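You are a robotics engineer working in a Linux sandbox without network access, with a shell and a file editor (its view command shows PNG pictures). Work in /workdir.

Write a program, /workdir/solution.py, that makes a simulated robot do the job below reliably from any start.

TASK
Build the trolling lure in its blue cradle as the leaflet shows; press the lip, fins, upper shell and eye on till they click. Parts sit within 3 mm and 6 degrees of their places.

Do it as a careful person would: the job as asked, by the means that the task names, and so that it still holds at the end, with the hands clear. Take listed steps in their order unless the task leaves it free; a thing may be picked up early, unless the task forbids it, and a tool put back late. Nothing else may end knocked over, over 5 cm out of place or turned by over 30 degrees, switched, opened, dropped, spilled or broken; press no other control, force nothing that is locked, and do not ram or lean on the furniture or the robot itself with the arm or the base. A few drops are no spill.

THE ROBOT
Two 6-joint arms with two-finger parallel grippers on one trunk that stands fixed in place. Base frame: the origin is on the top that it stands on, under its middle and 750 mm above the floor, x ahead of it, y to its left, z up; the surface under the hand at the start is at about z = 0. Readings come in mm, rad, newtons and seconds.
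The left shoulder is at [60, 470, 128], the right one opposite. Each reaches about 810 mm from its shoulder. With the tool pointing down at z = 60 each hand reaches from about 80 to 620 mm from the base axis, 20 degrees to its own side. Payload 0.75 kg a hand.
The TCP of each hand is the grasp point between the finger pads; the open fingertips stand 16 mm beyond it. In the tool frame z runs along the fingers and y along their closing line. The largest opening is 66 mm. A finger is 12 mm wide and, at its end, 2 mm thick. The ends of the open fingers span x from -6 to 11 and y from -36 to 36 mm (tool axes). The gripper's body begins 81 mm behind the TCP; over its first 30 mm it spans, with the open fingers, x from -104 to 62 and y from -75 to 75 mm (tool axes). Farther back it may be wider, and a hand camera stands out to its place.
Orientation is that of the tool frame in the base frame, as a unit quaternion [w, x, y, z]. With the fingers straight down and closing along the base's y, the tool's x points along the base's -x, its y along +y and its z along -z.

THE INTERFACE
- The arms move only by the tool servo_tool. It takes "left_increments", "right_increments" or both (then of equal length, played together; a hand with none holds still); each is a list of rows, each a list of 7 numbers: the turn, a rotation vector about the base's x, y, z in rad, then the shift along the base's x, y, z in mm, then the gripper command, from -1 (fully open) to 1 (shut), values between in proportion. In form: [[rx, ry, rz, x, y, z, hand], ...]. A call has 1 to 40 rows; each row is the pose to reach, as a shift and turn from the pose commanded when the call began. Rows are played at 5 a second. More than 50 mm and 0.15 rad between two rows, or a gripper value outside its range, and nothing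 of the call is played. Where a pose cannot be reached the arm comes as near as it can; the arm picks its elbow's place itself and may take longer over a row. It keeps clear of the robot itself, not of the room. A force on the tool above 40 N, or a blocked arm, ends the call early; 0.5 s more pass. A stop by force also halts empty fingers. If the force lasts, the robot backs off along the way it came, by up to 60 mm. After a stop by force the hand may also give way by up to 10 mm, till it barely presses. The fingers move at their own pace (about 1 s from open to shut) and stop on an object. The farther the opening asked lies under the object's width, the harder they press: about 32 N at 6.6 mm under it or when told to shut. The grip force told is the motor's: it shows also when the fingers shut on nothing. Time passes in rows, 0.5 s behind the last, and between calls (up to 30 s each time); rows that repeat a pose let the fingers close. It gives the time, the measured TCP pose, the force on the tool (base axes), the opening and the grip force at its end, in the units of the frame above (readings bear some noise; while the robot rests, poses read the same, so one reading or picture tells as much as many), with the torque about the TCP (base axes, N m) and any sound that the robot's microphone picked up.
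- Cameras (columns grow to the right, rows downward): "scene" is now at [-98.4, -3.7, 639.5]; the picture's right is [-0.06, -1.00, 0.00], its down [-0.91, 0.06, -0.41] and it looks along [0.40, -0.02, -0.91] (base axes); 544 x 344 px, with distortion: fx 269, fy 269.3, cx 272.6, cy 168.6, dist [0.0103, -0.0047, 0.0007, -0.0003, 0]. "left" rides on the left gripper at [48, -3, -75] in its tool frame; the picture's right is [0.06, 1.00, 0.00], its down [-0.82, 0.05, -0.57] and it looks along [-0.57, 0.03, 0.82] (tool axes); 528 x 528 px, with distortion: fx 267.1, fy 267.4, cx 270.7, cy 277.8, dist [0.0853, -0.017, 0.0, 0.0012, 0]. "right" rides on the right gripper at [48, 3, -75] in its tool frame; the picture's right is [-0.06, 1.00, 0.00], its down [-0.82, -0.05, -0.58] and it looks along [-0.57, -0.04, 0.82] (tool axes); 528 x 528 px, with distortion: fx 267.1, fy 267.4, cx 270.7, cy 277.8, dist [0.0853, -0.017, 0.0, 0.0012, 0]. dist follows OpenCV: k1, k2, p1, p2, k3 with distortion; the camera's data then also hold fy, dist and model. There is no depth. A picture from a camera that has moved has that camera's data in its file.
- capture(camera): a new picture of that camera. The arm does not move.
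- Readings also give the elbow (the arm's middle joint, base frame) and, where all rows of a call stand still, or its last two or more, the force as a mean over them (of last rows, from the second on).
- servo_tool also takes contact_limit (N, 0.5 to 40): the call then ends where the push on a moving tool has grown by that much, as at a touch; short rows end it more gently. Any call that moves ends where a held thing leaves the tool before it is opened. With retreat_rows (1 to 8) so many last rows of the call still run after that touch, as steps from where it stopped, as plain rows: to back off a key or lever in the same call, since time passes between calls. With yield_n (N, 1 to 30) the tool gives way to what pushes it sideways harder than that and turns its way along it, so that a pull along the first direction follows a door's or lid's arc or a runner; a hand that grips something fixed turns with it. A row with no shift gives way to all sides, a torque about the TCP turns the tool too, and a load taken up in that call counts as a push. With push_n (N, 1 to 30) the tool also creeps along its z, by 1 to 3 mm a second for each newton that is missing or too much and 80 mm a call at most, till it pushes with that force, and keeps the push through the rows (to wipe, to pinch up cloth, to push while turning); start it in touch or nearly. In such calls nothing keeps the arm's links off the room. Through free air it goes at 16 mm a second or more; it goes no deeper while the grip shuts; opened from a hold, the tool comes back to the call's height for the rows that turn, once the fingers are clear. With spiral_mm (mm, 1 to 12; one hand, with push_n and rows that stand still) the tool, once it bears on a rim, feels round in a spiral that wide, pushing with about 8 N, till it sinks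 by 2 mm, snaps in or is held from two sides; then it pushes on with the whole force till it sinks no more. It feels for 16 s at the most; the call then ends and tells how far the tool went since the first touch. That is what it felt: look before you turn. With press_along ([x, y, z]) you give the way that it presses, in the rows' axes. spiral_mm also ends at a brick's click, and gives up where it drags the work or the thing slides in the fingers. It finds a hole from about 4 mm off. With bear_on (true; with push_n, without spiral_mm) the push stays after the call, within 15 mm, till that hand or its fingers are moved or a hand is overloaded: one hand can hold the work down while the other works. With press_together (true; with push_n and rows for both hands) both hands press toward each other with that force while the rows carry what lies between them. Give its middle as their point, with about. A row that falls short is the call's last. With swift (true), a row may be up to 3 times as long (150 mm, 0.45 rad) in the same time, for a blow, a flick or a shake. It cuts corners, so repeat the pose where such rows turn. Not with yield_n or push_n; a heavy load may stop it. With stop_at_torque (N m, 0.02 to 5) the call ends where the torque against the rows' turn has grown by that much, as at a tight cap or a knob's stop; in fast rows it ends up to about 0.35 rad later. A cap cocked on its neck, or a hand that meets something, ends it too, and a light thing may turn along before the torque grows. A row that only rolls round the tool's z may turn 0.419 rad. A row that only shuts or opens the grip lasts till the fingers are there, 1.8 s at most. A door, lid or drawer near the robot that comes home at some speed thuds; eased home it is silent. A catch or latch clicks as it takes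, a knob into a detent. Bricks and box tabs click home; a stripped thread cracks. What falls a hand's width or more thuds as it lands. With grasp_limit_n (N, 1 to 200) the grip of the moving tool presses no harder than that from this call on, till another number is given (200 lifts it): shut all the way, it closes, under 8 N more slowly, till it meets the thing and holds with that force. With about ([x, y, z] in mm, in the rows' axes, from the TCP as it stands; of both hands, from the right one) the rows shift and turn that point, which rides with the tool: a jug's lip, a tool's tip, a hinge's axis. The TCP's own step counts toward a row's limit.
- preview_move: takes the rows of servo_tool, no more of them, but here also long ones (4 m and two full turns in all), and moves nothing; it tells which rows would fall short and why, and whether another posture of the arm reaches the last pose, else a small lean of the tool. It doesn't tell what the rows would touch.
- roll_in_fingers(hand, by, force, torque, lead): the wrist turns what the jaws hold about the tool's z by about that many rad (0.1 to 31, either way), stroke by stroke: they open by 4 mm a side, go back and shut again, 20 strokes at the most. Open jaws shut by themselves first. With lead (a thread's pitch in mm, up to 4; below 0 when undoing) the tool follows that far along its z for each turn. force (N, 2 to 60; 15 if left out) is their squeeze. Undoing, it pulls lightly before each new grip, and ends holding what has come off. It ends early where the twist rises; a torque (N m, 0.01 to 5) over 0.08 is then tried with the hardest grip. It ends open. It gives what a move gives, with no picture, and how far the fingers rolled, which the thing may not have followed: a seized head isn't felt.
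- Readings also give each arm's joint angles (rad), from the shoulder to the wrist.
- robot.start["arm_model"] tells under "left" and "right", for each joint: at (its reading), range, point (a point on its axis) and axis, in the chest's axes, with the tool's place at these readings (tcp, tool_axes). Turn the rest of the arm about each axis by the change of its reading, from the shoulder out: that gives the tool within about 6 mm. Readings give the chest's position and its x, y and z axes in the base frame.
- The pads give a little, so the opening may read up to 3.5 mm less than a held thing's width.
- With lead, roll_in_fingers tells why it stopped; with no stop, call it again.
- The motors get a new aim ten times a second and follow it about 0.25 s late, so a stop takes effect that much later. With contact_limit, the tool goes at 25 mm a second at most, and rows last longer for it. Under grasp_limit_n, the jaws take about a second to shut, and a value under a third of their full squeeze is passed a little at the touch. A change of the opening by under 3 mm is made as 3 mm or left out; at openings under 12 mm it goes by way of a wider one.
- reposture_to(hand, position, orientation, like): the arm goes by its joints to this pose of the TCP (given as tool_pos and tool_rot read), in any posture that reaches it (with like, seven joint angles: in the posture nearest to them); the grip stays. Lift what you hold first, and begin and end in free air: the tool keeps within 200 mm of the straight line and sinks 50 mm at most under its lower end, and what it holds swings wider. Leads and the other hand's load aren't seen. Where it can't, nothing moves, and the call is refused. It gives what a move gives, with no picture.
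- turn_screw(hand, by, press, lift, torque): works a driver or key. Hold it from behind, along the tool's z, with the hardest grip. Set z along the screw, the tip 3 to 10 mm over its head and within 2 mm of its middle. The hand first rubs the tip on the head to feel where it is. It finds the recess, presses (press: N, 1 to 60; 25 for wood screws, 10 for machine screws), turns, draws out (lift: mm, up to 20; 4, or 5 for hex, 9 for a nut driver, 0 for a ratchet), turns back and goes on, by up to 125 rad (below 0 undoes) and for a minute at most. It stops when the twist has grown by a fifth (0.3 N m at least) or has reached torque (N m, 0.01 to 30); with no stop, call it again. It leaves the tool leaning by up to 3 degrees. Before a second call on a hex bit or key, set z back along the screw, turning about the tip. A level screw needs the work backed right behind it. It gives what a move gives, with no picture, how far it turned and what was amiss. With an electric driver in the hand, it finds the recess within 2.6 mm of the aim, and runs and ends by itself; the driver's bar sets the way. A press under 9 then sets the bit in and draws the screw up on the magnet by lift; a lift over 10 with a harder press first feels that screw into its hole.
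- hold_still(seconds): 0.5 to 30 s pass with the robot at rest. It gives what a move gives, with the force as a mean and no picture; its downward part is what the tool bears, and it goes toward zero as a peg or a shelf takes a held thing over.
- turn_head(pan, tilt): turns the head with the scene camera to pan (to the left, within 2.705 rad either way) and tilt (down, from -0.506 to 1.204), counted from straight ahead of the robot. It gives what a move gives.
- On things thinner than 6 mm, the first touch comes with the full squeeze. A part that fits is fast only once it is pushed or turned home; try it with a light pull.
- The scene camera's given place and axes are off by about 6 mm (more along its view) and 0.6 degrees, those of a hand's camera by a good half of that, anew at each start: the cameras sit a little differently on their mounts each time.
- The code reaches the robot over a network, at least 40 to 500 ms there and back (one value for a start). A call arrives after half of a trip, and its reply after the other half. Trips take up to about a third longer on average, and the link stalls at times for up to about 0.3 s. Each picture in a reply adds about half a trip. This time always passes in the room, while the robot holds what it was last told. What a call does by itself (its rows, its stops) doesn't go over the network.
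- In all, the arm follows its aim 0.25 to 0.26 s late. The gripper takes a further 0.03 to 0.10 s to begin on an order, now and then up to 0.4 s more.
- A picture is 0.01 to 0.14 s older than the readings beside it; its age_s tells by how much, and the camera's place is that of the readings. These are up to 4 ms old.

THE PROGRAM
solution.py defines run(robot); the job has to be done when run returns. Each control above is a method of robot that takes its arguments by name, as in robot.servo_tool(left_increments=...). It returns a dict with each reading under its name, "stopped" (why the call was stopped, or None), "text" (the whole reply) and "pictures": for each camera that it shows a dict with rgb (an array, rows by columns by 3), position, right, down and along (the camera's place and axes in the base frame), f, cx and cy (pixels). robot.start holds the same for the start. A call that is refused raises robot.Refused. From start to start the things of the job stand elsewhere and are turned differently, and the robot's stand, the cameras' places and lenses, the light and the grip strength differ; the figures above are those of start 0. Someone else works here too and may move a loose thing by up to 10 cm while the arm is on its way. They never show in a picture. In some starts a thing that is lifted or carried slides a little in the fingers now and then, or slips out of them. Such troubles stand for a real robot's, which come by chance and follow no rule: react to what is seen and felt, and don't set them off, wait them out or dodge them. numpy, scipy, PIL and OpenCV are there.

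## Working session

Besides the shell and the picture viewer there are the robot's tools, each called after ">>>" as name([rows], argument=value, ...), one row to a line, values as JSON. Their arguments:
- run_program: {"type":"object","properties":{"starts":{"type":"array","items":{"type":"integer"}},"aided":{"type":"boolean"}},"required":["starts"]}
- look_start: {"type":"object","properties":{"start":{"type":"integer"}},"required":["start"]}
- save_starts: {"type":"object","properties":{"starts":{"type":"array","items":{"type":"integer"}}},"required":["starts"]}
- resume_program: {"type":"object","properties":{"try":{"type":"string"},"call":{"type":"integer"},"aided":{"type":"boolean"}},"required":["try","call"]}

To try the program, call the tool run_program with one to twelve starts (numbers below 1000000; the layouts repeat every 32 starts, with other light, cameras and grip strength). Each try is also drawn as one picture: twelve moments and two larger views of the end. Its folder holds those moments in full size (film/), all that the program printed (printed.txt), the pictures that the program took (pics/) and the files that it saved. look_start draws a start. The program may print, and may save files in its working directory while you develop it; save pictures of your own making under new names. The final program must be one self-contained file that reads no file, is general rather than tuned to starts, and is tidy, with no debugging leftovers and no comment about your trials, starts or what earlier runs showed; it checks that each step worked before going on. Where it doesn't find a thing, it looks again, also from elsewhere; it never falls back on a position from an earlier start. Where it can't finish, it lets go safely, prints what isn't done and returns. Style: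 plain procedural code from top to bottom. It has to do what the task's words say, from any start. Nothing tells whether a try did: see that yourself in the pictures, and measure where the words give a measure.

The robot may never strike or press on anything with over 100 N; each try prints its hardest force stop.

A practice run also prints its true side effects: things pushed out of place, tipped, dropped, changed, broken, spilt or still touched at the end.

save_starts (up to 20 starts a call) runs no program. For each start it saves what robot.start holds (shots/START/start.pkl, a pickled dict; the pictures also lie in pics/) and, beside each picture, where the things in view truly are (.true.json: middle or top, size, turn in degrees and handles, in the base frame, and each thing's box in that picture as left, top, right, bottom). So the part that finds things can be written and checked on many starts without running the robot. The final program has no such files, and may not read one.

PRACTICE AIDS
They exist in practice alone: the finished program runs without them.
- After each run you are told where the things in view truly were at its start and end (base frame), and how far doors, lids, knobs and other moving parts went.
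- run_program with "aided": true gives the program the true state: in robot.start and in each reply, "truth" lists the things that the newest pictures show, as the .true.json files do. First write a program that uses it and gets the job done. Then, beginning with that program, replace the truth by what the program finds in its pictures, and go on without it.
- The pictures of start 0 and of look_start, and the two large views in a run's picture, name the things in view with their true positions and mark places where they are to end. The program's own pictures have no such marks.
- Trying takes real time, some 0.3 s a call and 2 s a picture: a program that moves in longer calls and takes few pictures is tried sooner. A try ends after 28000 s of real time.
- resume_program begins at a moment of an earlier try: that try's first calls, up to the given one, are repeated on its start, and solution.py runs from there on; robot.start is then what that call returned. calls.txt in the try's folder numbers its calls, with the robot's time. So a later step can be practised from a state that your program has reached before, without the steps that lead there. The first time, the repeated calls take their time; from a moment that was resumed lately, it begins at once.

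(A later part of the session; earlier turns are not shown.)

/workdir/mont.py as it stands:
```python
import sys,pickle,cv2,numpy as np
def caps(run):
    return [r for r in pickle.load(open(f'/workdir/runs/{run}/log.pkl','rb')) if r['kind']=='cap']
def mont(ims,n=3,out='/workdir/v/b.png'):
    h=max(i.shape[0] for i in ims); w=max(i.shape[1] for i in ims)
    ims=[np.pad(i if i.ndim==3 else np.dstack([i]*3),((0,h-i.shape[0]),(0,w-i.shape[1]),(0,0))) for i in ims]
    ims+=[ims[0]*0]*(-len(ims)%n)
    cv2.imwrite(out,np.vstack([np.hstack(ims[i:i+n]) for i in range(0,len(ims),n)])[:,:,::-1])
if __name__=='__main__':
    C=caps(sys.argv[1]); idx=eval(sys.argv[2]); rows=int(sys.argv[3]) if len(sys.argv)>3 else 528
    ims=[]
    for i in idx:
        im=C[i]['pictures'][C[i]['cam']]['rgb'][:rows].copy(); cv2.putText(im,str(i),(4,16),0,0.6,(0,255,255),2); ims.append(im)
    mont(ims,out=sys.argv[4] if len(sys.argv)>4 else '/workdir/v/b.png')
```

```bash
cd /workdir && cat sm.py | head -40; python3 sm.py 042_start131 'swivel|lip|fin|upper' | cut -c1-260 | head -70
```

```text
import sys,glob,re
# sm.py run [kinds regex] [only-odd]: one line per step
pat=sys.argv[2] if len(sys.argv)>2 else '.'
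odd=len(sys.argv)>3
for f in sorted(glob.glob('/workdir/runs/%s*/trace.txt'%sys.argv[1])):
    s=open(f).read(); name=f.split('/')[-2].split('start')[1]
    for blk in re.split(r'(?m)^(?=\d+ =====)',s)[1:]:
        L=[l.split(' ',2) for l in blk.strip().split('\n')]
        if not re.search(pat,L[0][2]): continue
        o=[name,L[0][0],L[0][2]+':']; cnt={}
        for i,l in enumerate(L[1:],1):
            w=l[1]; a=l[2] if len(l)>2 else ''; nx=L[i+1][1] if i+1<len(L) else ''; cnt[w]=cnt.get(w,0)+1
            num=re.findall(r'-?\d+\.?\d*(?:e-?\d+)?|inf',a)
            if w=='plan': o.append(a[0].upper()+('r' if 'True' in a else '')+num[-1][:3])
            elif w=='lifted': o.append('w'+num[0][:-1]+'@'+l[0])
            elif w=='miss': o.append('m') if o[-1][0]!='m' else o.append(o.pop()+'m')
            elif w=='low': o.append('h%.1f'%float(num[2]))
            elif w=='felt': o.append('f%.1f'%float(num[2]))
            elif w=='reply': o.append('<'+a.replace('the force on the tool passed i','F').replace('the held thing left the tool','LEFT').replace(' ','')[:14]+'>')
            elif w=='press' and nx!='press': o.append('p'+num[0])
            elif w=='seat': o.append('s'+num[6][1:]); cnt['lowseat']=cnt.get('lowseat',0)+(float(num[6])<.36)
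            elif w=='search': o.append('S') if o[-1][0]!='S' else o.append(o.pop()+'S')
            elif w=='confirm': 
                if float(num[-1])<.33: o.append('c'+num[-1][1:])
            elif w=='poke': o.append('POKE%.1f'%float(num[2]))
            elif w=='TRUE': o.append('T'+re.sub(r'array|[()\[\] ]|\.0|\.(?=[,\]])','',a.split(') (')[0]))
            elif w not in('low','held','lure','watch','at','MARK','press','rock','shut','rested'): o.append('{'+w+' '+a[:40]+'}')
        if odd and cnt.get('plan')==1 and cnt.get('low')==1 and not cnt.get('lowseat') and not any(k in cnt for k in('felt','poke','search','reseat','LOST','bumped','wide','strayed')) and cnt.get('miss',0)<4: continue
        print(' '.join(o))
131 461 swivel 0: L0.1 w8.5@476 mm h0.3 s.49
131 503 swivel 1: L1.6 w8.5@525 mmm h0.6 s.59
131 557 swivel 2: R1.8 w8.5@581 mm h0.3 s.70
131 603 lip 0: R2.6 w1.8@621 mm h0.8 p18 <snap> p21
131 648 belly fin 0: R1.4 w7.6@666 mm h1.9 p21 <snap> p24
131 695 back fin 0: R0.9 w7.6@710 mm h1.3 p18 <snap> p21
131 737 tail fin 0: R0.2 w7.6@751 mm h2.1 p21 <snap> p24 s.91 s.66 s.52 s.56 s.45 s.50 s.76 s.87 s.91 s.73
131 789 upper shell 0: R0.3 w52.7@812 mmmm h5.5 p24 s.57 POKE0.1 p30 s.51 POKE0.4 p30 s.51 {unclicked } L0.3 w52.7@917 mmmm h1.6 p24 s.72 POKE-0.2 p30 s.67 POKE0.0 p30 s.66 {unclicked } L0.0 w52.2@1033 mmmm h1.8 p24 s.73 POKE-0.3 p30 s.67 POKE0.2 p30 s.67 {unc
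```

```bash
cd /workdir && cat lib.py hv.py vw.py t96.py; ls runs 2>/dev/null | tail -3; ls -d */ | head -30
```

```text
import glob,pickle,time,sys,os,json
for _f in sorted(glob.glob('/workdir/src/*.py')): exec(compile(open(_f).read(),_f,'exec'))
from mont import mont
np.set_printoptions(precision=2,suppress=True,linewidth=190)
def dots(view,P,s=1,im=None,c=(0,255,255),gamma=1):
    if im is None: im=cv2.resize((255*(view['rgb']/255.)**gamma).astype(np.uint8),None,fx=s,fy=s,interpolation=cv2.INTER_CUBIC)
    for u in project(view,np.asarray(P,float)):
        if (np.abs(u)<900).all(): cv2.circle(im,tuple(((u+.5)*s-.5).round().astype(int)),1 if s>1 else 0,c,-1)
    return im
def load(run):
    LOG,st=pickle.load(open(glob.glob(f'/workdir/runs/{run}*/log.pkl')[0],'rb'))
    for k,v in st.items():
        if k in globals(): globals()[k].clear(); (globals()[k].update if isinstance(v,dict) else globals()[k].extend)(v)
    WORLD.update({k:WORLD[k].astype(np.float32) for k in ('ground','walls') if k in WORLD}); WORLD.setdefault('clicks',0); WORLD.setdefault('doubted',[]); WORLD.setdefault('failed grasps',[])
    for a in ARMS.values(): a.setdefault('refused',[]); a.setdefault('mount pull',a['mount certainty']@a.get('mount error',np.zeros(6)))
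    for d in LOG['views']: d['dir']=glob.glob(f'/workdir/runs/{run}*/')[0]
    return LOG
def view_of(d):
    rgb=cv2.imdecode(d['jpg'],1) if 'jpg' in d else np.ascontiguousarray(cv2.imread(d['dir']+'views/%d.png'%d['n'])[:,:,::-1]); v=dict(d); v.update(glint=make_view(dict(rgb=rgb,f=1,cx=0,cy=0),None)['glint'],rgb=rgb,free=np.ones(rgb.shape[:2],np.uint8),smooth=cv2.GaussianBlur(rgb.astype(np.uint16)*64,(0,0),0.7))
    mask_fingers(v,d['widths'][d['hand']]); o=OTHER[d['hand']]
    for b in hand_blocks(d['widths'][o]): blot(v['free'],v,carry(d['tools'][o],b),5)
    return v
def label(im,t):
    im=np.ascontiguousarray(im); cv2.putText(im,str(t),(4,16),0,0.55,(0,255,255),2); return im
def down(x, y, z, yaw=0, pitch=0, roll=0):
    return pose((x, y, z), spin(2, np.radians(yaw)) @ spin(1, np.radians(pitch)) @ spin(0, np.radians(roll)) @ DOWN)
def rect(v,T,a0,a1,b0,b1,s,grid=10,gamma=.6):
    """ortho onto plane z=0 of frame T; a=T.x to the right, b=T.y up"""
    a=np.arange(a0,a1,1/s); b=np.arange(b1,b0,-1/s); A,B=np.meshgrid(a,b); P=carry(T,np.stack([A,B,0*A],-1).reshape(-1,3))
    uv=project(v,P).reshape(*A.shape,2).astype(np.float32); im=cv2.remap((255*(v['rgb']/255.)**gamma).astype(np.uint8),uv,None,cv2.INTER_CUBIC)
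    if grid: gridon(im,a0,a1,b0,b1,s,grid)
    return im
def gridon(im,a0,a1,b0,b1,s,grid):
    for x in np.arange(np.ceil(a0/grid)*grid,a1,grid):
        cv2.putText(im,str(int(x)),(int((x-a0)*s)-8,10),0,.38,(0,255,255),1)
        for y in np.arange(np.ceil(b0/grid)*grid,b1,grid): cv2.circle(im,(int(round((x-a0)*s)),int(round((b1-y)*s))),1,(0,255,255),-1)
    for y in np.arange(np.ceil(b0/grid)*grid,b1,grid): cv2.putText(im,str(int(y)),(0,int((b1-y)*s)+4),0,.38,(0,255,255),1)
def crop(v,kind,T,r=None,size=300,gamma=.7,also=()):
    P=np.vstack(SHAPES[kind][0]); uv=project(v,carry(T,P)); c=(uv.max(0)+uv.min(0))/2; r=r or max((uv.max(0)-uv.min(0)).max()*.62,22); s=size/2/r
    im=cv2.warpAffine((255*(v['rgb']/255.)**gamma).astype(np.uint8),np.array([[s,0,size/2-s*c[0]],[0,s,size/2-s*c[1]]]),(size,size),flags=cv2.INTER_CUBIC)
    for k,TT,col in [(kind,T,(0,255,255))]+[(a,b,(255,0,255)) for a,b in also]:
        for u in silhouette(k,v,TT)[1]: cv2.circle(im,tuple(((u-c)*s+size/2).round().astype(int).clip(-999,999)),1,col,-1)
    return im
def ps(T): return '%s r%s'%(T[:3,3].round(1),np.degrees(turn_vector(T[:3,:3])).round(1))
KIND={'lower lure shell':'lower shell','upper lure shell':'upper shell','lead ballast weight':'lead','brass ballast weight':'brass','rattle ball':'ball','hook swivel':'swivel','diving lip':'lip','tail fin':'tail fin','back fin':'back fin','belly fin':'belly fin','lure eye':'eye'}
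def survey(s):
    L=load('01[67]_start%d'%s); off=np.array([t for t in L['truth0'] if t['name']=='upper lure shell'][0]['centre'])-[100,-140,30]
    th=[]
    for d in L['views'][::-1]:
        for t in d['truth']:
            c=np.array(t['centre'])-off
            if t['name'] in KIND and not any(k==KIND[t['name']] and (np.linalg.norm(c-p)<4 or k not in('lead','brass','ball','swivel')) for k,p,_ in th): th.append((KIND[t['name']],c,t))
    return [view_of(d) for d in L['views'] if d['tag']!='fingers'],th

def trace(*a): pass
def at_mark(run,name):
    import gzip
    st,n,off=pickle.load(gzip.open('runs/%s/mark_%s.pkl'%(run,name)))
    for k,v in st.items(): globals()[k].clear(); (globals()[k].update if isinstance(v,dict) else globals()[k].extend)(v)
    WORLD.update({k:WORLD[k].astype(np.float32) for k in ('ground','walls')}); return n
# hv.py size mm run.start:call[:count] ... crops round the held part (or the part of the tag) at the last looks before call, with the pose fitted from them
exec(open('lib.py').read())
size=int(sys.argv[1]); R=float(sys.argv[2]); ims=[]
for a in sys.argv[3:]:
    run,n,*c=a.split(':'); L=load(run.replace('.','_start')); V=[d for d in L['views'] if d['n']<=int(n)][-int(c[0] if c else 2):]
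    for d in V:
        v=view_of(d); PARTS[:]=d['parts']
        held=[p for p in PARTS if p['hand']]
        cand=[p for p in PARTS if p['kind']==d['tag'][0]] or [p for e in L['views'] if e['n']<=d['n'] for p in e['parts'] if p['kind']==d['tag'][0]][-1:]
        p=(held or [min(cand,key=lambda p:np.linalg.norm(p['pose'][:3,3]-d['tools'][d['hand']][:3,3]))])[0]
        top=([q for q in PARTS if q['kind']=='upper shell' and q['seat']==0] or [lure()])[0]
        r=R*267/np.linalg.norm(v['pose'][:3,3]-p['pose'][:3,3])
        ims.append(label(crop(views_on(p,[v])[0],p['kind'],p['pose'],r=r,size=size,also=[(top['kind'],top['pose'])]*(top is not p)),'%s:%d %s'%(run[-2:],d['n'],d['hand'][0])))
mont(ims,1560//size)
# vw.py size run.start:call[:count] ... whole pictures
exec(open('lib.py').read())
size=int(sys.argv[1]); ims=[]
for a in sys.argv[2:]:
    run,n,*c=a.split(':'); L=load(run.replace('.','_start')); V=[d for d in L['views'] if d['n']>=int(n)][:int(c[0] if c else 1)]
    for d in V: ims.append(label(cv2.resize((255*(view_of(d)['rgb']/255.)**.75).astype(np.uint8),(size,size),interpolation=cv2.INTER_AREA),'%s:%d %s'%(run[-2:],d['n'],d['hand'][0])))
mont(ims,1560//size)
exec(open('lib.py').read())
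LOG=load(sys.argv[1])
for n,name,args,rep in LOG['calls']:
    if int(sys.argv[2])<=n<=int(sys.argv[3]) and name=='servo_tool':
        k=[v for k,v in args.items() if k.endswith('increments')][0]; h={'l':'left','r':'right'}[k[0]]
        q=backward(h,read_pose(rep,h)); T=true_pose(h,q,ARMS[h]['calibration'])
        print(n,k[0],k[1],np.round(k[2],1)[3:6],T[:3,3].round(),'z',T[:3,2].round(2),'x',T[:3,0].round(2),np.round(rep[h+'_ft_force']),'w%.1f'%rep[h+'_gripper_width'],(rep['stopped'] or '')[:30],[l[-70:] for l in rep['text'].split('\n') if 'out of reach' in l] or '')
042_start137
042_start139
042_start141
__pycache__/
old/
pics/
runs/
shots/
src/
start0/
v/
```

```bash
cd /workdir && awk '$1>=789 && $1<=1010' runs/042_start131/trace.txt | cut -c1-210 | head -70
```

```text
789 seat [-1.5 0.5 0. ] r[-0. -0. -0.] 0.91 3
789 seat [-0.2 -0.2 0.4] r[0.2 0.2 0.5] 0.66 3
789 seat [0.1 0.3 0.5] r[-0. 0.5 0.5] 0.52 2
789 seat [0.1 0.1 0.1] r[-0.5 -0. -0.2] 0.56 3
789 seat [0.1 0.2 0.1] r[-0.1 0. 0. ] 0.45 2
789 seat [-0. -0.1 -0.2] r[ 0.1 -0.1 -0. ] 0.50 3
789 seat [-0.1 0. -0.1] r[ 0.2 -0.2 -0. ] 0.76 3
789 seat [-1.5 0. 0. ] r[-0. -0. -0.] 0.87 3
789 seat [-1.5 -0.5 0. ] r[-0. -0. -0.] 0.91 3
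789 seat [-0.2 0.3 -0.2] r[-0.2 -0.2 0. ] 0.73 2
789 ===== upper shell 0
789 MARK upper shell0 1327
789 plan right upper shell@[ 100.2 -140. 29.7] s0.71 False 0.39
797 confirm upper shell@[ 100.2 -140. 29.7] s0.71 upper shell@[ 99.9 -140.1 30. ] s0.69
797 rested [-0.1 0.1 -0.3] r[0.2 1. 0.1] 0.68 0.69
810 at right [-0. 0.2 0.2] r[ 1.2 -1. -0.4] lean 10 0.32
811 shut 52.70
812 lifted 52.70
815 watch left 15842 239 [ 0.17 -0.89 -0.42] 0.14
818 lure [-72.1 1.8 44.2] r[0. 0.1 0. ] 0.80
818 held [ 0.1 -0.1 -0.3] r[ 1.4 0. -0. ] 0.53
818 miss [ -0. -0.8 -14.6] r[-0.4 2.2 0.6]
826 lure [-72.6 2.1 44.2] r[ 0.2 0.3 -0.2] 0.59
826 held [-0.1 -0. -0. ] r[ 0. -0.2 -0.1] 0.58
826 miss [-0.6 0.2 0.3] r[ 0.1 0.2 -0.5]
836 lure [-72.7 2.2 44.2] r[ 0.3 0.3 -0.2] 0.59
836 held [-0.2 0.1 -0.2] r[-0. -0.2 0.1] 0.58
836 miss [-0.3 -0.7 -1.2] r[ 0.3 0.1 -0.5]
840 lure [-72.8 2.3 44.1] r[ 0.3 0.2 -0.3] 0.55
840 held [-0.1 0. 0.2] r[0.1 0. 0.1] 0.57
840 miss [-0.1 0.1 0.3] r[ 0.4 -0.1 -0.5]
843 low [-0.37 0.16 5.48] [1.4 2.4 8.8]
844 press 12 [-73.43 33.18 51.37] [ 1. 3. 12.]
845 press 15 [-73.63 33.08 51.37] [1. 0. 7.]
846 press 18 [-73.7 32.99 51.27] [ 4. 6. 19.]
847 press 21 [-73.78 32.96 51.26] [ 4. 7. 20.]
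848 press 24 [-73.78 32.85 51.26] [ 1. 1. 22.]
854 lure [-73.3 1.9 48.4] r[2.1 0. 0.1] 0.58
854 seat [-0. -0. 0.] r[-0.1 0.2 -0. ] 0.57 2
863 poke [ 0.5 -0.24 0.1 ] [0.5 0.5 8.2]
864 press 12 [-72.81 6.27 67.37] [-0. -1. 8.]
865 press 15 [-72.81 6.27 67.27] [ 3. 3. 15.]
866 press 18 [-72.91 6.22 67.36] [ 0. 1. 14.]
867 press 21 [-73.11 6.12 67.26] [ 3. 4. 23.]
867 press 24 [-73.11 6.12 67.26] [ 3. 4. 23.]
868 press 27 [-73.04 6.13 67.16] [ 3. 6. 26.]
869 press 30 [-73.24 6.03 67.16] [ 3. 7. 30.]
873 lure [-73.3 1.9 48.4] r[1.9 0. 0.1] 0.56
873 seat [0.1 0.1 0. ] r[-0.1 0.5 0.1] 0.51 1
882 poke [0.75 1.12 0.37] [ 0.6 0.9 13.3]
882 press 12 [-72.52 7.42 67.59] [ 1. 1. 13.]
883 press 15 [-72.52 7.56 67.58] [ 1. -2. 16.]
884 press 18 [-72.57 7.6 67.67] [-2. -4. 8.]
885 press 21 [-72.67 7.6 67.57] [ 1. 2. 21.]
886 press 24 [-72.64 7.52 67.27] [ 2. 4. 27.]
886 press 27 [-72.64 7.52 67.27] [ 2. 4. 27.]
887 press 30 [-72.74 7.52 67.27] [ 2. 3. 26.]
891 lure [-73.3 1.2 48.4] r[1.9 0.1 0.1] 0.56
891 seat [ 0.1 0.1 -0. ] r[-0.1 0.5 0.1] 0.51 1
891 unclicked
891 plan left upper shell@[-73.3 0.9 57.9] s0.71 False 0.33
904 confirm upper shell@[-73.3 0.9 57.9] s0.71 upper shell@[-73. 0.9 57.9] s0.73
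904 rested [ 0.4 -2.8 -4.1] r[-1.7 -0.9 -0.1] 0.32 0.73
915 at left [ 0.2 -0.1 0.1] r[-0.6 0.4 0.8] lean 2 0.02
916 shut 52.70
917 lifted 52.70
917 watch right 14854 239 [-0.01 0.77 -0.64] 0.07
920 lure [-72.6 1.8 48.6] r[1.6 0.1 0.3] 0.98
920 held [ 0.3 0.6 -0.6] r[ 0.1 -0.2 -0.1] 0.67
920 miss [-1. 1. -7.3] r[-0.4 -1.2 -0.1]
```

```bash
cd /workdir && python3 vw.py 520 042.131:776:6 >/dev/null; ls runs/042_start131 | head -30
```

```text
calls.txt
film
film.png
log.pkl
mark_back fin0.pkl
mark_ball0.pkl
mark_ball1.pkl
mark_ball2.pkl
mark_belly fin0.pkl
mark_brass0.pkl
mark_brass1.pkl
mark_eye0.pkl
mark_lead0.pkl
mark_lead1.pkl
mark_lip0.pkl
mark_lower shell0.pkl
mark_swivel0.pkl
mark_swivel1.pkl
mark_swivel2.pkl
mark_tail fin0.pkl
mark_upper shell0.pkl
pics
printed.txt
solution.py
trace.txt
views
```

View /workdir/v/b.png

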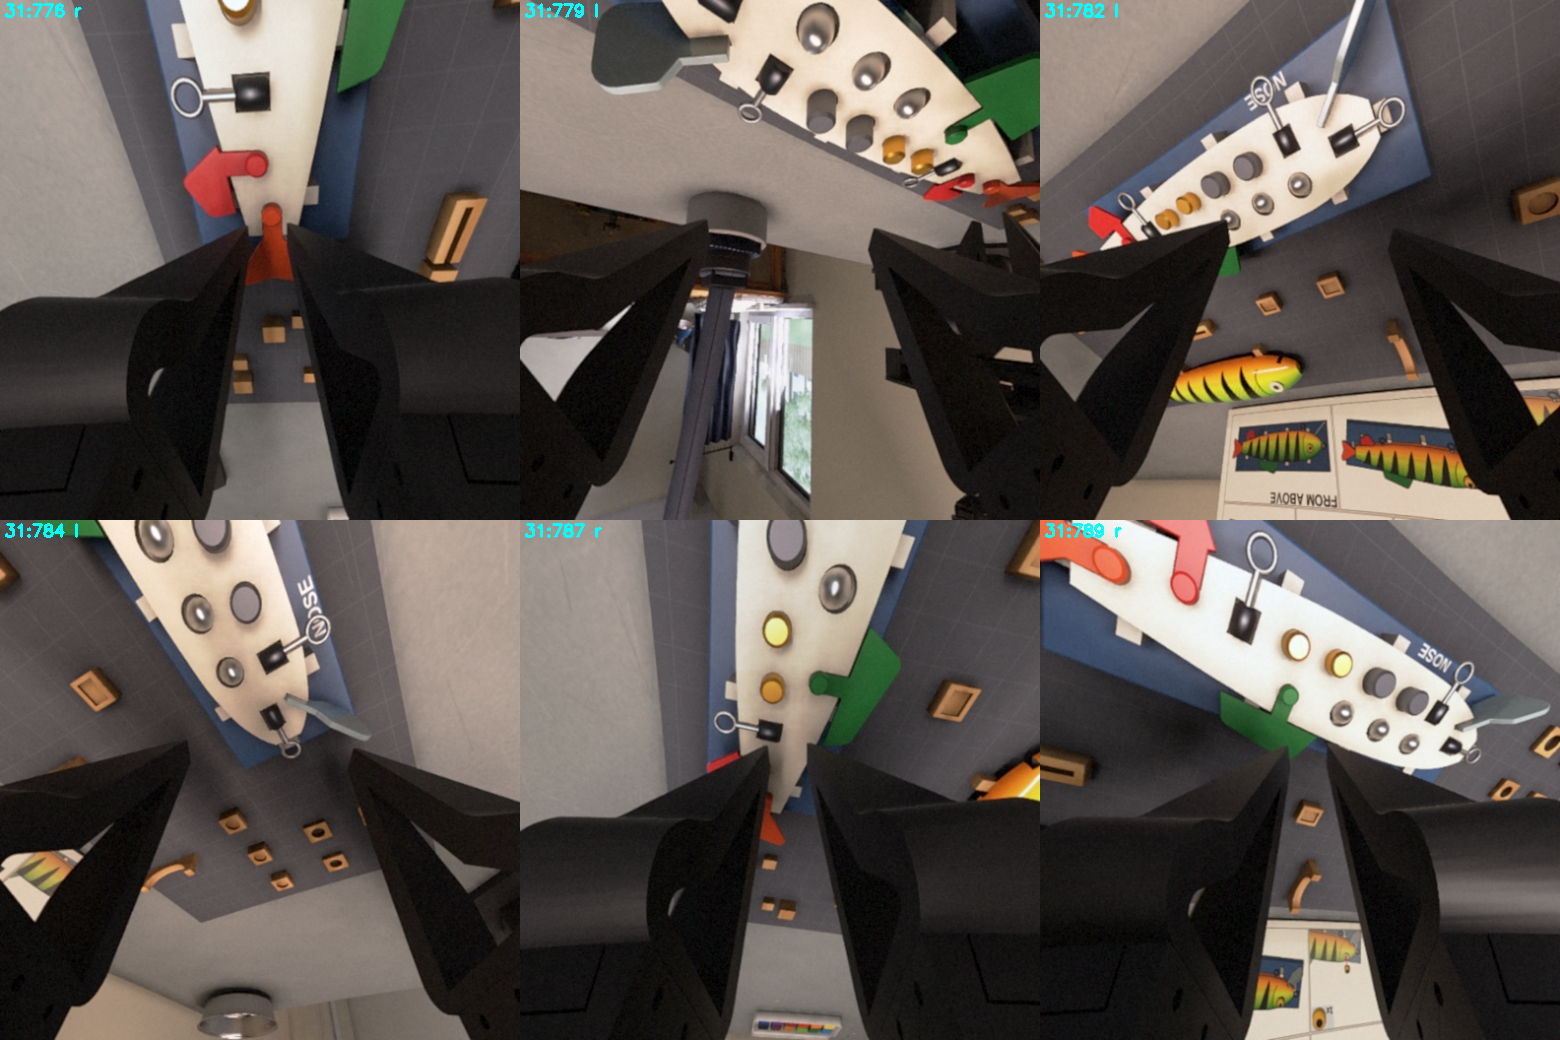

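```bash
cd /workdir && (python3 sm.py 042_ 'upper'; python3 sm.py 038_ 'upper'; python3 sm.py 037_ 'upper') | cut -c1-170; tail -25 runs/042_start131/printed.txt | cut -c1-200
```

```text
129 778 upper shell 0: R0.8 w52.7@795 mmmmm h5.9 p21 <snap> p24
130 784 upper shell 0: R0.2 w51.7@809 mm h2.3 p21 <snap> p24
131 789 upper shell 0: R0.3 w52.7@812 mmmm h5.5 p24 s.57 POKE0.1 p30 s.51 POKE0.4 p30 s.51 {unclicked } L0.3 w52.7@917 mmmm h1.6 p24 s.72 POKE-0.2 p30 s.67 POKE0.0 p30 s.
133 780 upper shell 0: R0.8 w52.4@800 mm h6.4 p18 <snap> p21
134 840 upper shell 0: R0.0 w52.1@856 mm h1.5 p21 <snap> p24
135 827 upper shell 0: R1.8 w53.0@843 mmmm h5.1 p24 s.69 POKE0.2 p30 s.70 POKE-0.1 p21 <snap> p24
137 797 upper shell 0: R0.8 w52.5@817 mm h10.2 <stoppedinrow3(> f1.8 p21 <snap> p24
139 856 upper shell 0: R0.1 w52.4@873 mm h6.1 p24 s.73 POKE-0.6 p24 <snap> p27
28 1102 upper shell 0: R0.2 w52.5@1124 mmm h1.9 p21 <snap> p24
29 877 upper shell 0: R0.2 w52.4@896 mm h1.3 p18 <snap> p21
30 912 upper shell 0: R0.9 w53.0@932 mmmmm h5.5 p24 s.65 POKE0.4 p24 <snap> p27
31 880 upper shell 0: R0.8 w52.8@900 {LOST upper shell@[-73.6 1.8 78.3] s0.75} L1.0 w52.5@929 mmmmm h2.1 p24 s.71 POKE-0.5 p24 <snap> p27
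48 840 upper shell 0: R0.8 w52.6@863 mm h5.3 p24 s.68 POKE0.2 p30 s.65 POKE-2.5 p24 <snap> p27
51 777 upper shell 0: R0.9 w52.6@797 mm h1.4 p21 <snap> p24
52 858 upper shell 0: R0.1 w53.1@882 mm h6.9 p24 s.62 POKE-1.2 p24 <snap> p27
56 776 upper shell 0: R0.0 w52.5@798 mm h1.9 p15 <snap> p18
57 1141 upper shell 0: R0.1 w52.5@1154 mmmmm h1.8 p18 <snap> p21 <pop> s.65 POKE-0.7 p24 <snap> p27 <pop> s.64 POKE-0.7 p21 <snap> p24
58 948 upper shell 0: L1.3 w52.4@974 mm h3.2 p21 <snap> p24
74 888 upper shell 0: R0.2 w52.5@909 mmm h2.0 p21 <snap> p24
17 783 upper shell 0: R0.8 w52.8@796 mm h5.5 p24 s.67 POKE0.1 p21 <snap> p24
18 769 upper shell 0: R0.2 w53.1@787 mm h2.0 p18 <snap> p21
19 885 upper shell 0: R0.9 w52.7@907 mm h1.8 p18 <snap> p21
20 770 upper shell 0: R0.1 w52.4@788 mm h1.8 p21 <snap> p24
21 1189 upper shell 0: R0.3 w52.2@1207 mm h6.7 p18 <snap> p21
22 913 upper shell 0: R0.2 w52.6@933 mmmmm h2.2 p18 <snap> p21
26 1130 upper shell 0: L1.3 w52.3@1149 mm h2.7 p21 <snap> p24
27 950 upper shell 0: R0.0 w52.2@964 mm h1.1 p18 <snap> p21
eye FAILED; Not done: eye
calls 2256 pics 566 sim t 3901 real 5576 cpu 323
```

```bash
cd /workdir && for d in runs/042_start1{29,30,31,34,35,37,39} runs/038_start*; do awk '/===== upper/{f=1} f&&/ lure /{l=$0} f&&/ miss /{m=$0} f&&/ held /{h=$0} f&&/ low /{print substr(FILENAME,6,12), l, "|", m, "|", $0; exit}' $d/trace.txt; done | cut -c1-230; awk '$1>=621 && $1<=648' runs/042_start131/trace.txt | cut -c1-150
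```

```text
042_start129 848 lure [-71.5 2.7 44.1] r[ 0.4 1.3 -0.1] 0.65 | 848 miss [ 0.3 -0.2 0.2] r[-0.4 0.1 0.1] | 853 low [-0.41 1.09 5.91] [ 0.7 -3.8 11.6]
042_start130 824 lure [-71.9 2.8 43.6] r[ 0. 0.4 -0.2] 0.55 | 824 miss [ 0.2 0.5 -0.3] r[ 0.2 -0. -0.3] | 828 low [-0.15 -1.11 2.29] [ 0.6 1.5 10.8]
042_start131 840 lure [-72.8 2.3 44.1] r[ 0.3 0.2 -0.3] 0.55 | 840 miss [-0.1 0.1 0.3] r[ 0.4 -0.1 -0.5] | 843 low [-0.37 0.16 5.48] [1.4 2.4 8.8]
042_start134 867 lure [-72. 2.7 44.2] r[0.1 0.4 0. ] 0.96 | 867 miss [-0.3 -0.3 -0.3] r[-0.2 0.3 -0.1] | 874 low [-0.04 0.11 1.5 ] [ 1.3 0.41 14.6 ]
042_start135 884 lure [-71.8 1.9 44.1] r[ 0.3 0.9 -0.3] 0.81 | 884 miss [ 0.5 -0.1 0.3] r[0.2 0. 0.2] | 888 low [0.33 0.01 5.1 ] [1. 0.6 8.8]
042_start137 829 lure [-71.6 1.8 43.9] r[-0. 0.9 -0.2] 0.53 | 829 miss [0.4 0.4 0.2] r[-0.2 -0.2 0.2] | 831 low [ 0.91 0.82 10.16] [0.8 5. 8.8]
042_start139 885 lure [-71.7 2.3 44.3] r[ 0.1 -0.3 0.1] 0.49 | 885 miss [0.2 0.2 0.4] r[ 0.3 -0. 0.4] | 888 low [-0.41 0.5 6.14] [ 1.2 -0.6 7.6]
038_start28/ 1147 lure [-71.6 2.1 43.7] r[-0.3 1.1 -0.3] 0.65 | 1147 miss [-0.2 -0.1 0.1] r[-0.2 -0.3 -0.1] | 1151 low [ 0.01 -0.4 1.87] [ 0.7 1.9 10.9]
038_start29/ 911 lure [-72.1 1.9 44.1] r[ 0.2 0.4 -0.1] 0.64 | 911 miss [ 0.3 0.2 -0. ] r[-0. 0.3 0.1] | 917 low [-0.14 -0.45 1.31] [ 1.12 1.48 11.5 ]
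038_start30/ 973 lure [-71.7 2.4 44.2] r[ 0.3 1.1 -0.2] 0.63 | 973 miss [ 0.1 0.1 -0.3] r[0.1 0.5 0.2] | 977 low [-0.15 0.67 5.53] [ 1.2 -0.3 10.7]
038_start31/ 975 lure [-71.7 2.8 44.3] r[ 0.4 -0.1 -0.1] 0.63 | 975 miss [ 0.2 -0. 0. ] r[ 0.3 0.1 -0. ] | 980 low [-0.22 -0.47 2.15] [ 0.9 -1.8 15.7]
038_start48/ 880 lure [-72. 1.8 44. ] r[-0.1 0.7 -0.2] 0.59 | 880 miss [ 0.2 0.1 -0.4] r[-0.4 0.4 -0.3] | 883 low [-0.57 -0.72 5.27] [2.2 3.8 9. ]
038_start51/ 810 lure [-71.9 1.9 44.2] r[ 0.1 0.4 -0.1] 0.71 | 810 miss [ 0.1 -0. -0.2] r[ 0.1 -0.2 -0.2] | 814 low [-0.52 -0.67 1.35] [0.5 2.2 9.8]
038_start52/ 895 lure [-72.3 2.3 43.8] r[ 0.5 0.1 -0.2] 0.63 | 895 miss [-0.2 0.1 -0.2] r[ 0. 0.2 -0.1] | 898 low [-0.52 0.57 6.87] [0.9 3.6 9.2]
038_start56/ 810 lure [-72. 1.8 43.9] r[ 0.1 0.3 -0. ] 0.82 | 810 miss [-0.1 -0.5 -0.6] r[ 0. 0.1 -0.2] | 815 low [0.11 0.39 1.87] [0.5 1.6 9.8]
038_start57/ 1197 lure [-71.3 3.2 43.6] r[ 0.7 -0.3 0.6] 0.60 | 1197 miss [-0.1 -0.1 -0.2] r[-0. -0. -0.3] | 1201 low [ 0.05 -1.5 1.84] [ 0.4 2.8 11.3]
038_start58/ 988 lure [-71.8 1.5 43.7] r[-0.2 -0.7 -0.1] 0.87 | 988 miss [-0.2 -0.1 -0.1] r[ 0.6 -0.2 0. ] | 993 low [-0.11 0.95 3.25] [-0.12 1.5 8.7 ]
038_start74/ 935 lure [-71.8 2.4 43.8] r[-0.1 1.2 -0.2] 0.56 | 935 miss [ 0.4 0.4 -0.3] r[-0. 0.2 -0.2] | 939 low [-0.18 -1.12 2.01] [0.2 1.5 8.8]
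621 lifted 1.80
624 watch left 6056 174 [-0.67 -0.54 -0.51] 0.51
627 lure [-72. 2.3 43.7] r[ 0.3 -0.2 0. ] 0.82
627 held [-0.1 -0.3 -0.5] r[ 0.4 -0.3 0.5] 0.61
627 miss [ 0.9 0.9 -7.6] r[2.3 1.2 0.2]
631 lure [-72.1 2.3 43.6] r[ 0.3 -0.2 -0. ] 0.91
631 held [0.2 0.1 0.2] r[ 0.3 0.2 -0.1] 0.61
631 miss [-0.1 -0. -0.3] r[ 0.6 -0.6 -0.4]
635 low [-0.06 0.61 0.85] [4.1 8.7 1.3]
637 press 12 [-86.43 90.23 47.54] [2. 7. 1.]
638 press 15 [-86.56 90.19 47.24] [ 5. 16. 14.]
639 press 18 [-86.65 90.34 46.62] [ 0. 4. 13.]
640 reply snap
640 press 21 [-86.48 90.7 45.82] [-2. 1. 17.]
646 watch left 19377 279 [-0.64 -0.62 -0.45] 0.64
648 lure [-72.1 1.4 44.1] r[-0.1 0.6 0.1] 0.82
648 ===== belly fin 0
648 MARK belly fin0 1079
648 plan right belly fin@[-153.4 -141.8 9.4] s0.67 False 1.40
```

```bash
cd /workdir && cat res.py; echo ------; cat exp_res.py; echo ------; cat exp2.py; echo -----; cat build.py; cat ed.py
```

```text
# python3 res.py run_start mark lastkind lastseat : exp for resuming; prints the call
import sys,re,gzip,pickle,os
run,kind,seat=sys.argv[1],sys.argv[2],int(sys.argv[3]); last=(sys.argv[4],int(sys.argv[5])) if len(sys.argv)>4 else (kind,seat)
s=open('exp.py').read(); s=s[:s.index('def experiment')]+"def experiment(robot):\n    restore(%r, %r); steps(robot, %r, %r)\n"%(run,kind+str(seat),(kind,seat),last)
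open('exp_res.py','w').write(s); os.system('python3 build.py exp_res.py')
print('call',pickle.load(gzip.open('runs/%s/mark_%s%d.pkl'%(run,kind,seat)))[1])
------
import traceback
def report(kind, seat):
    part = [p for p in PARTS if p['kind'] == kind and p['seat'] == seat]
    if not part or not LOG['truth']: return
    t, s = true_at(kind, middle(kind, part[0]['pose'])), true_at('lower shell', np.zeros(3))
    trace('TRUE', t and (t['centre'].round(1), t['yaw'], t['tilt']), s and (s['centre'].round(1), s['yaw'], s['tilt']))
def steps(robot, first=('lower shell', 0), last=None):
    todo = [(kind, seat) for kind in ORDER for seat in range(len(SEATS.get(kind, [0])))]
    for kind, seat in todo[todo.index(first):todo.index(last) + 1 if last else None]:
        LOG['tag'] = (kind, seat); trace('=====', kind, seat); mark('%s%d' % (kind, seat))
        try:
            if kind == 'upper shell' and not all_inside(robot):
                print('RECHECK', open_steps()[:-2], end='; ')
                for st in open_steps()[:-2]: assemble(robot, *st); report(*st)
            ok = assemble(robot, kind, seat); report(kind, seat)
        except Exception as e:
            ok = False; open('errors.txt', 'a').write(traceback.format_exc()); print('EXC', repr(e)[:60], end='; ')
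            for p in held_parts(): p['hand'] = None
        if not ok: print(kind, 'FAILED', end='; ')
        save()
        if not ok and kind == 'lower shell': return
    for h in HANDS: park(robot, h)
def experiment(robot):
    restore_at(robot, '038_start55', 736); LOG['tag']=('swivel',2); WORLD['doubted']=[]; WORLD['failed grasps']=[]
    trace('=====','swivel',2)
    part=[p for p in PARTS if p['kind']=='swivel' and p['seat']==2][0]
    views=[look(robot,h) for h in HANDS]; report('swivel',2)
    print(in_seat(robot,part,views)); report('swivel',2)
------
import traceback
def report(kind, seat):
    part = [p for p in PARTS if p['kind'] == kind and p['seat'] == seat]
    if not part or not LOG['truth']: return
    t, s = true_at(kind, middle(kind, part[0]['pose'])), true_at('lower shell', np.zeros(3))
    trace('TRUE', t and (t['centre'].round(1), t['yaw'], t['tilt']), s and (s['centre'].round(1), s['yaw'], s['tilt']))
def steps(robot, first=('lower shell', 0), last=None):
    todo = [(kind, seat) for kind in ORDER for seat in range(len(SEATS.get(kind, [0])))]
    for kind, seat in todo[todo.index(first):todo.index(last) + 1 if last else None]:
        LOG['tag'] = (kind, seat); trace('=====', kind, seat); mark('%s%d' % (kind, seat))
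        try:
            if kind == 'upper shell' and not all_inside(robot):
                print('RECHECK', open_steps()[:-2], end='; ')
                for st in open_steps()[:-2]: assemble(robot, *st); report(*st)
            ok = assemble(robot, kind, seat); report(kind, seat)
        except Exception as e:
            ok = False; open('errors.txt', 'a').write(traceback.format_exc()); print('EXC', repr(e)[:60], end='; ')
            for p in held_parts(): p['hand'] = None
        if not ok: print(kind, 'FAILED', end='; ')
        save()
        if not ok and kind == 'lower shell': return
    for h in HANDS: park(robot, h)
_assemble = assemble
def assemble(robot, kind, seat):
    LOG['tag'] = (kind, seat); trace('=====', kind, seat); mark('%s%d' % (kind, seat))
    ok = _assemble(robot, kind, seat); report(kind, seat); save()
    if not ok: print(kind, 'FAILED', end='; ')
    return ok
def experiment(robot):
    LOG['tag'] = 'survey'
    _run(robot)
-----
import glob,sys,re,ast
def source(): return ''.join(open(f).read() for f in sorted(glob.glob('/workdir/src/*.py')))
def final():
    s=re.sub(r'(?m)^ *trace\(.*\n','',source()); assert not re.search(r'(?<![.\w])trace\(',s); return s
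if __name__=='__main__':
    if len(sys.argv)>1:   # dev: python3 build.py exp.py
        open('/workdir/solution.py','w').write(source()+'\n\n'+open('/workdir/harness.py').read()+'\n\n'+open(sys.argv[1]).read())
    else: open('/workdir/solution.py','w').write(final())
    compile(open('/workdir/solution.py').read(),'solution.py','exec')
def sub(f,a,b):
    f='/workdir/'+(f if '.' in f else __import__('glob').glob('/workdir/src/%s_*.py'%f)[0][9:]); s=open(f).read(); assert s.count(a)==1,(f,s.count(a),a); open(f,'w').write(s.replace(a,b))
def fn(f,name,new):
    """replace top-level function `name` (up to the next top-level statement) by new text ('' deletes)"""
    import re
    f='/workdir/'+(f if '.' in f else __import__('glob').glob('/workdir/src/%s_*.py'%f)[0][9:]); s=open(f).read()
    m=re.search(r'^def %s\(.*?(?=^\S|\Z)'%name,s,re.S|re.M) if False else None
    a=s.index('def %s('%name); assert a==0 or s[a-1]=='\n'; m=re.compile(r'^\S',re.M).search(s,s.index('\n',a)+1); b=m.start() if m else len(s)
    open(f,'w').write(s[:a]+(new.strip('\n')+('\n\n\n' if m else '\n') if new else '')+s[b:])
```

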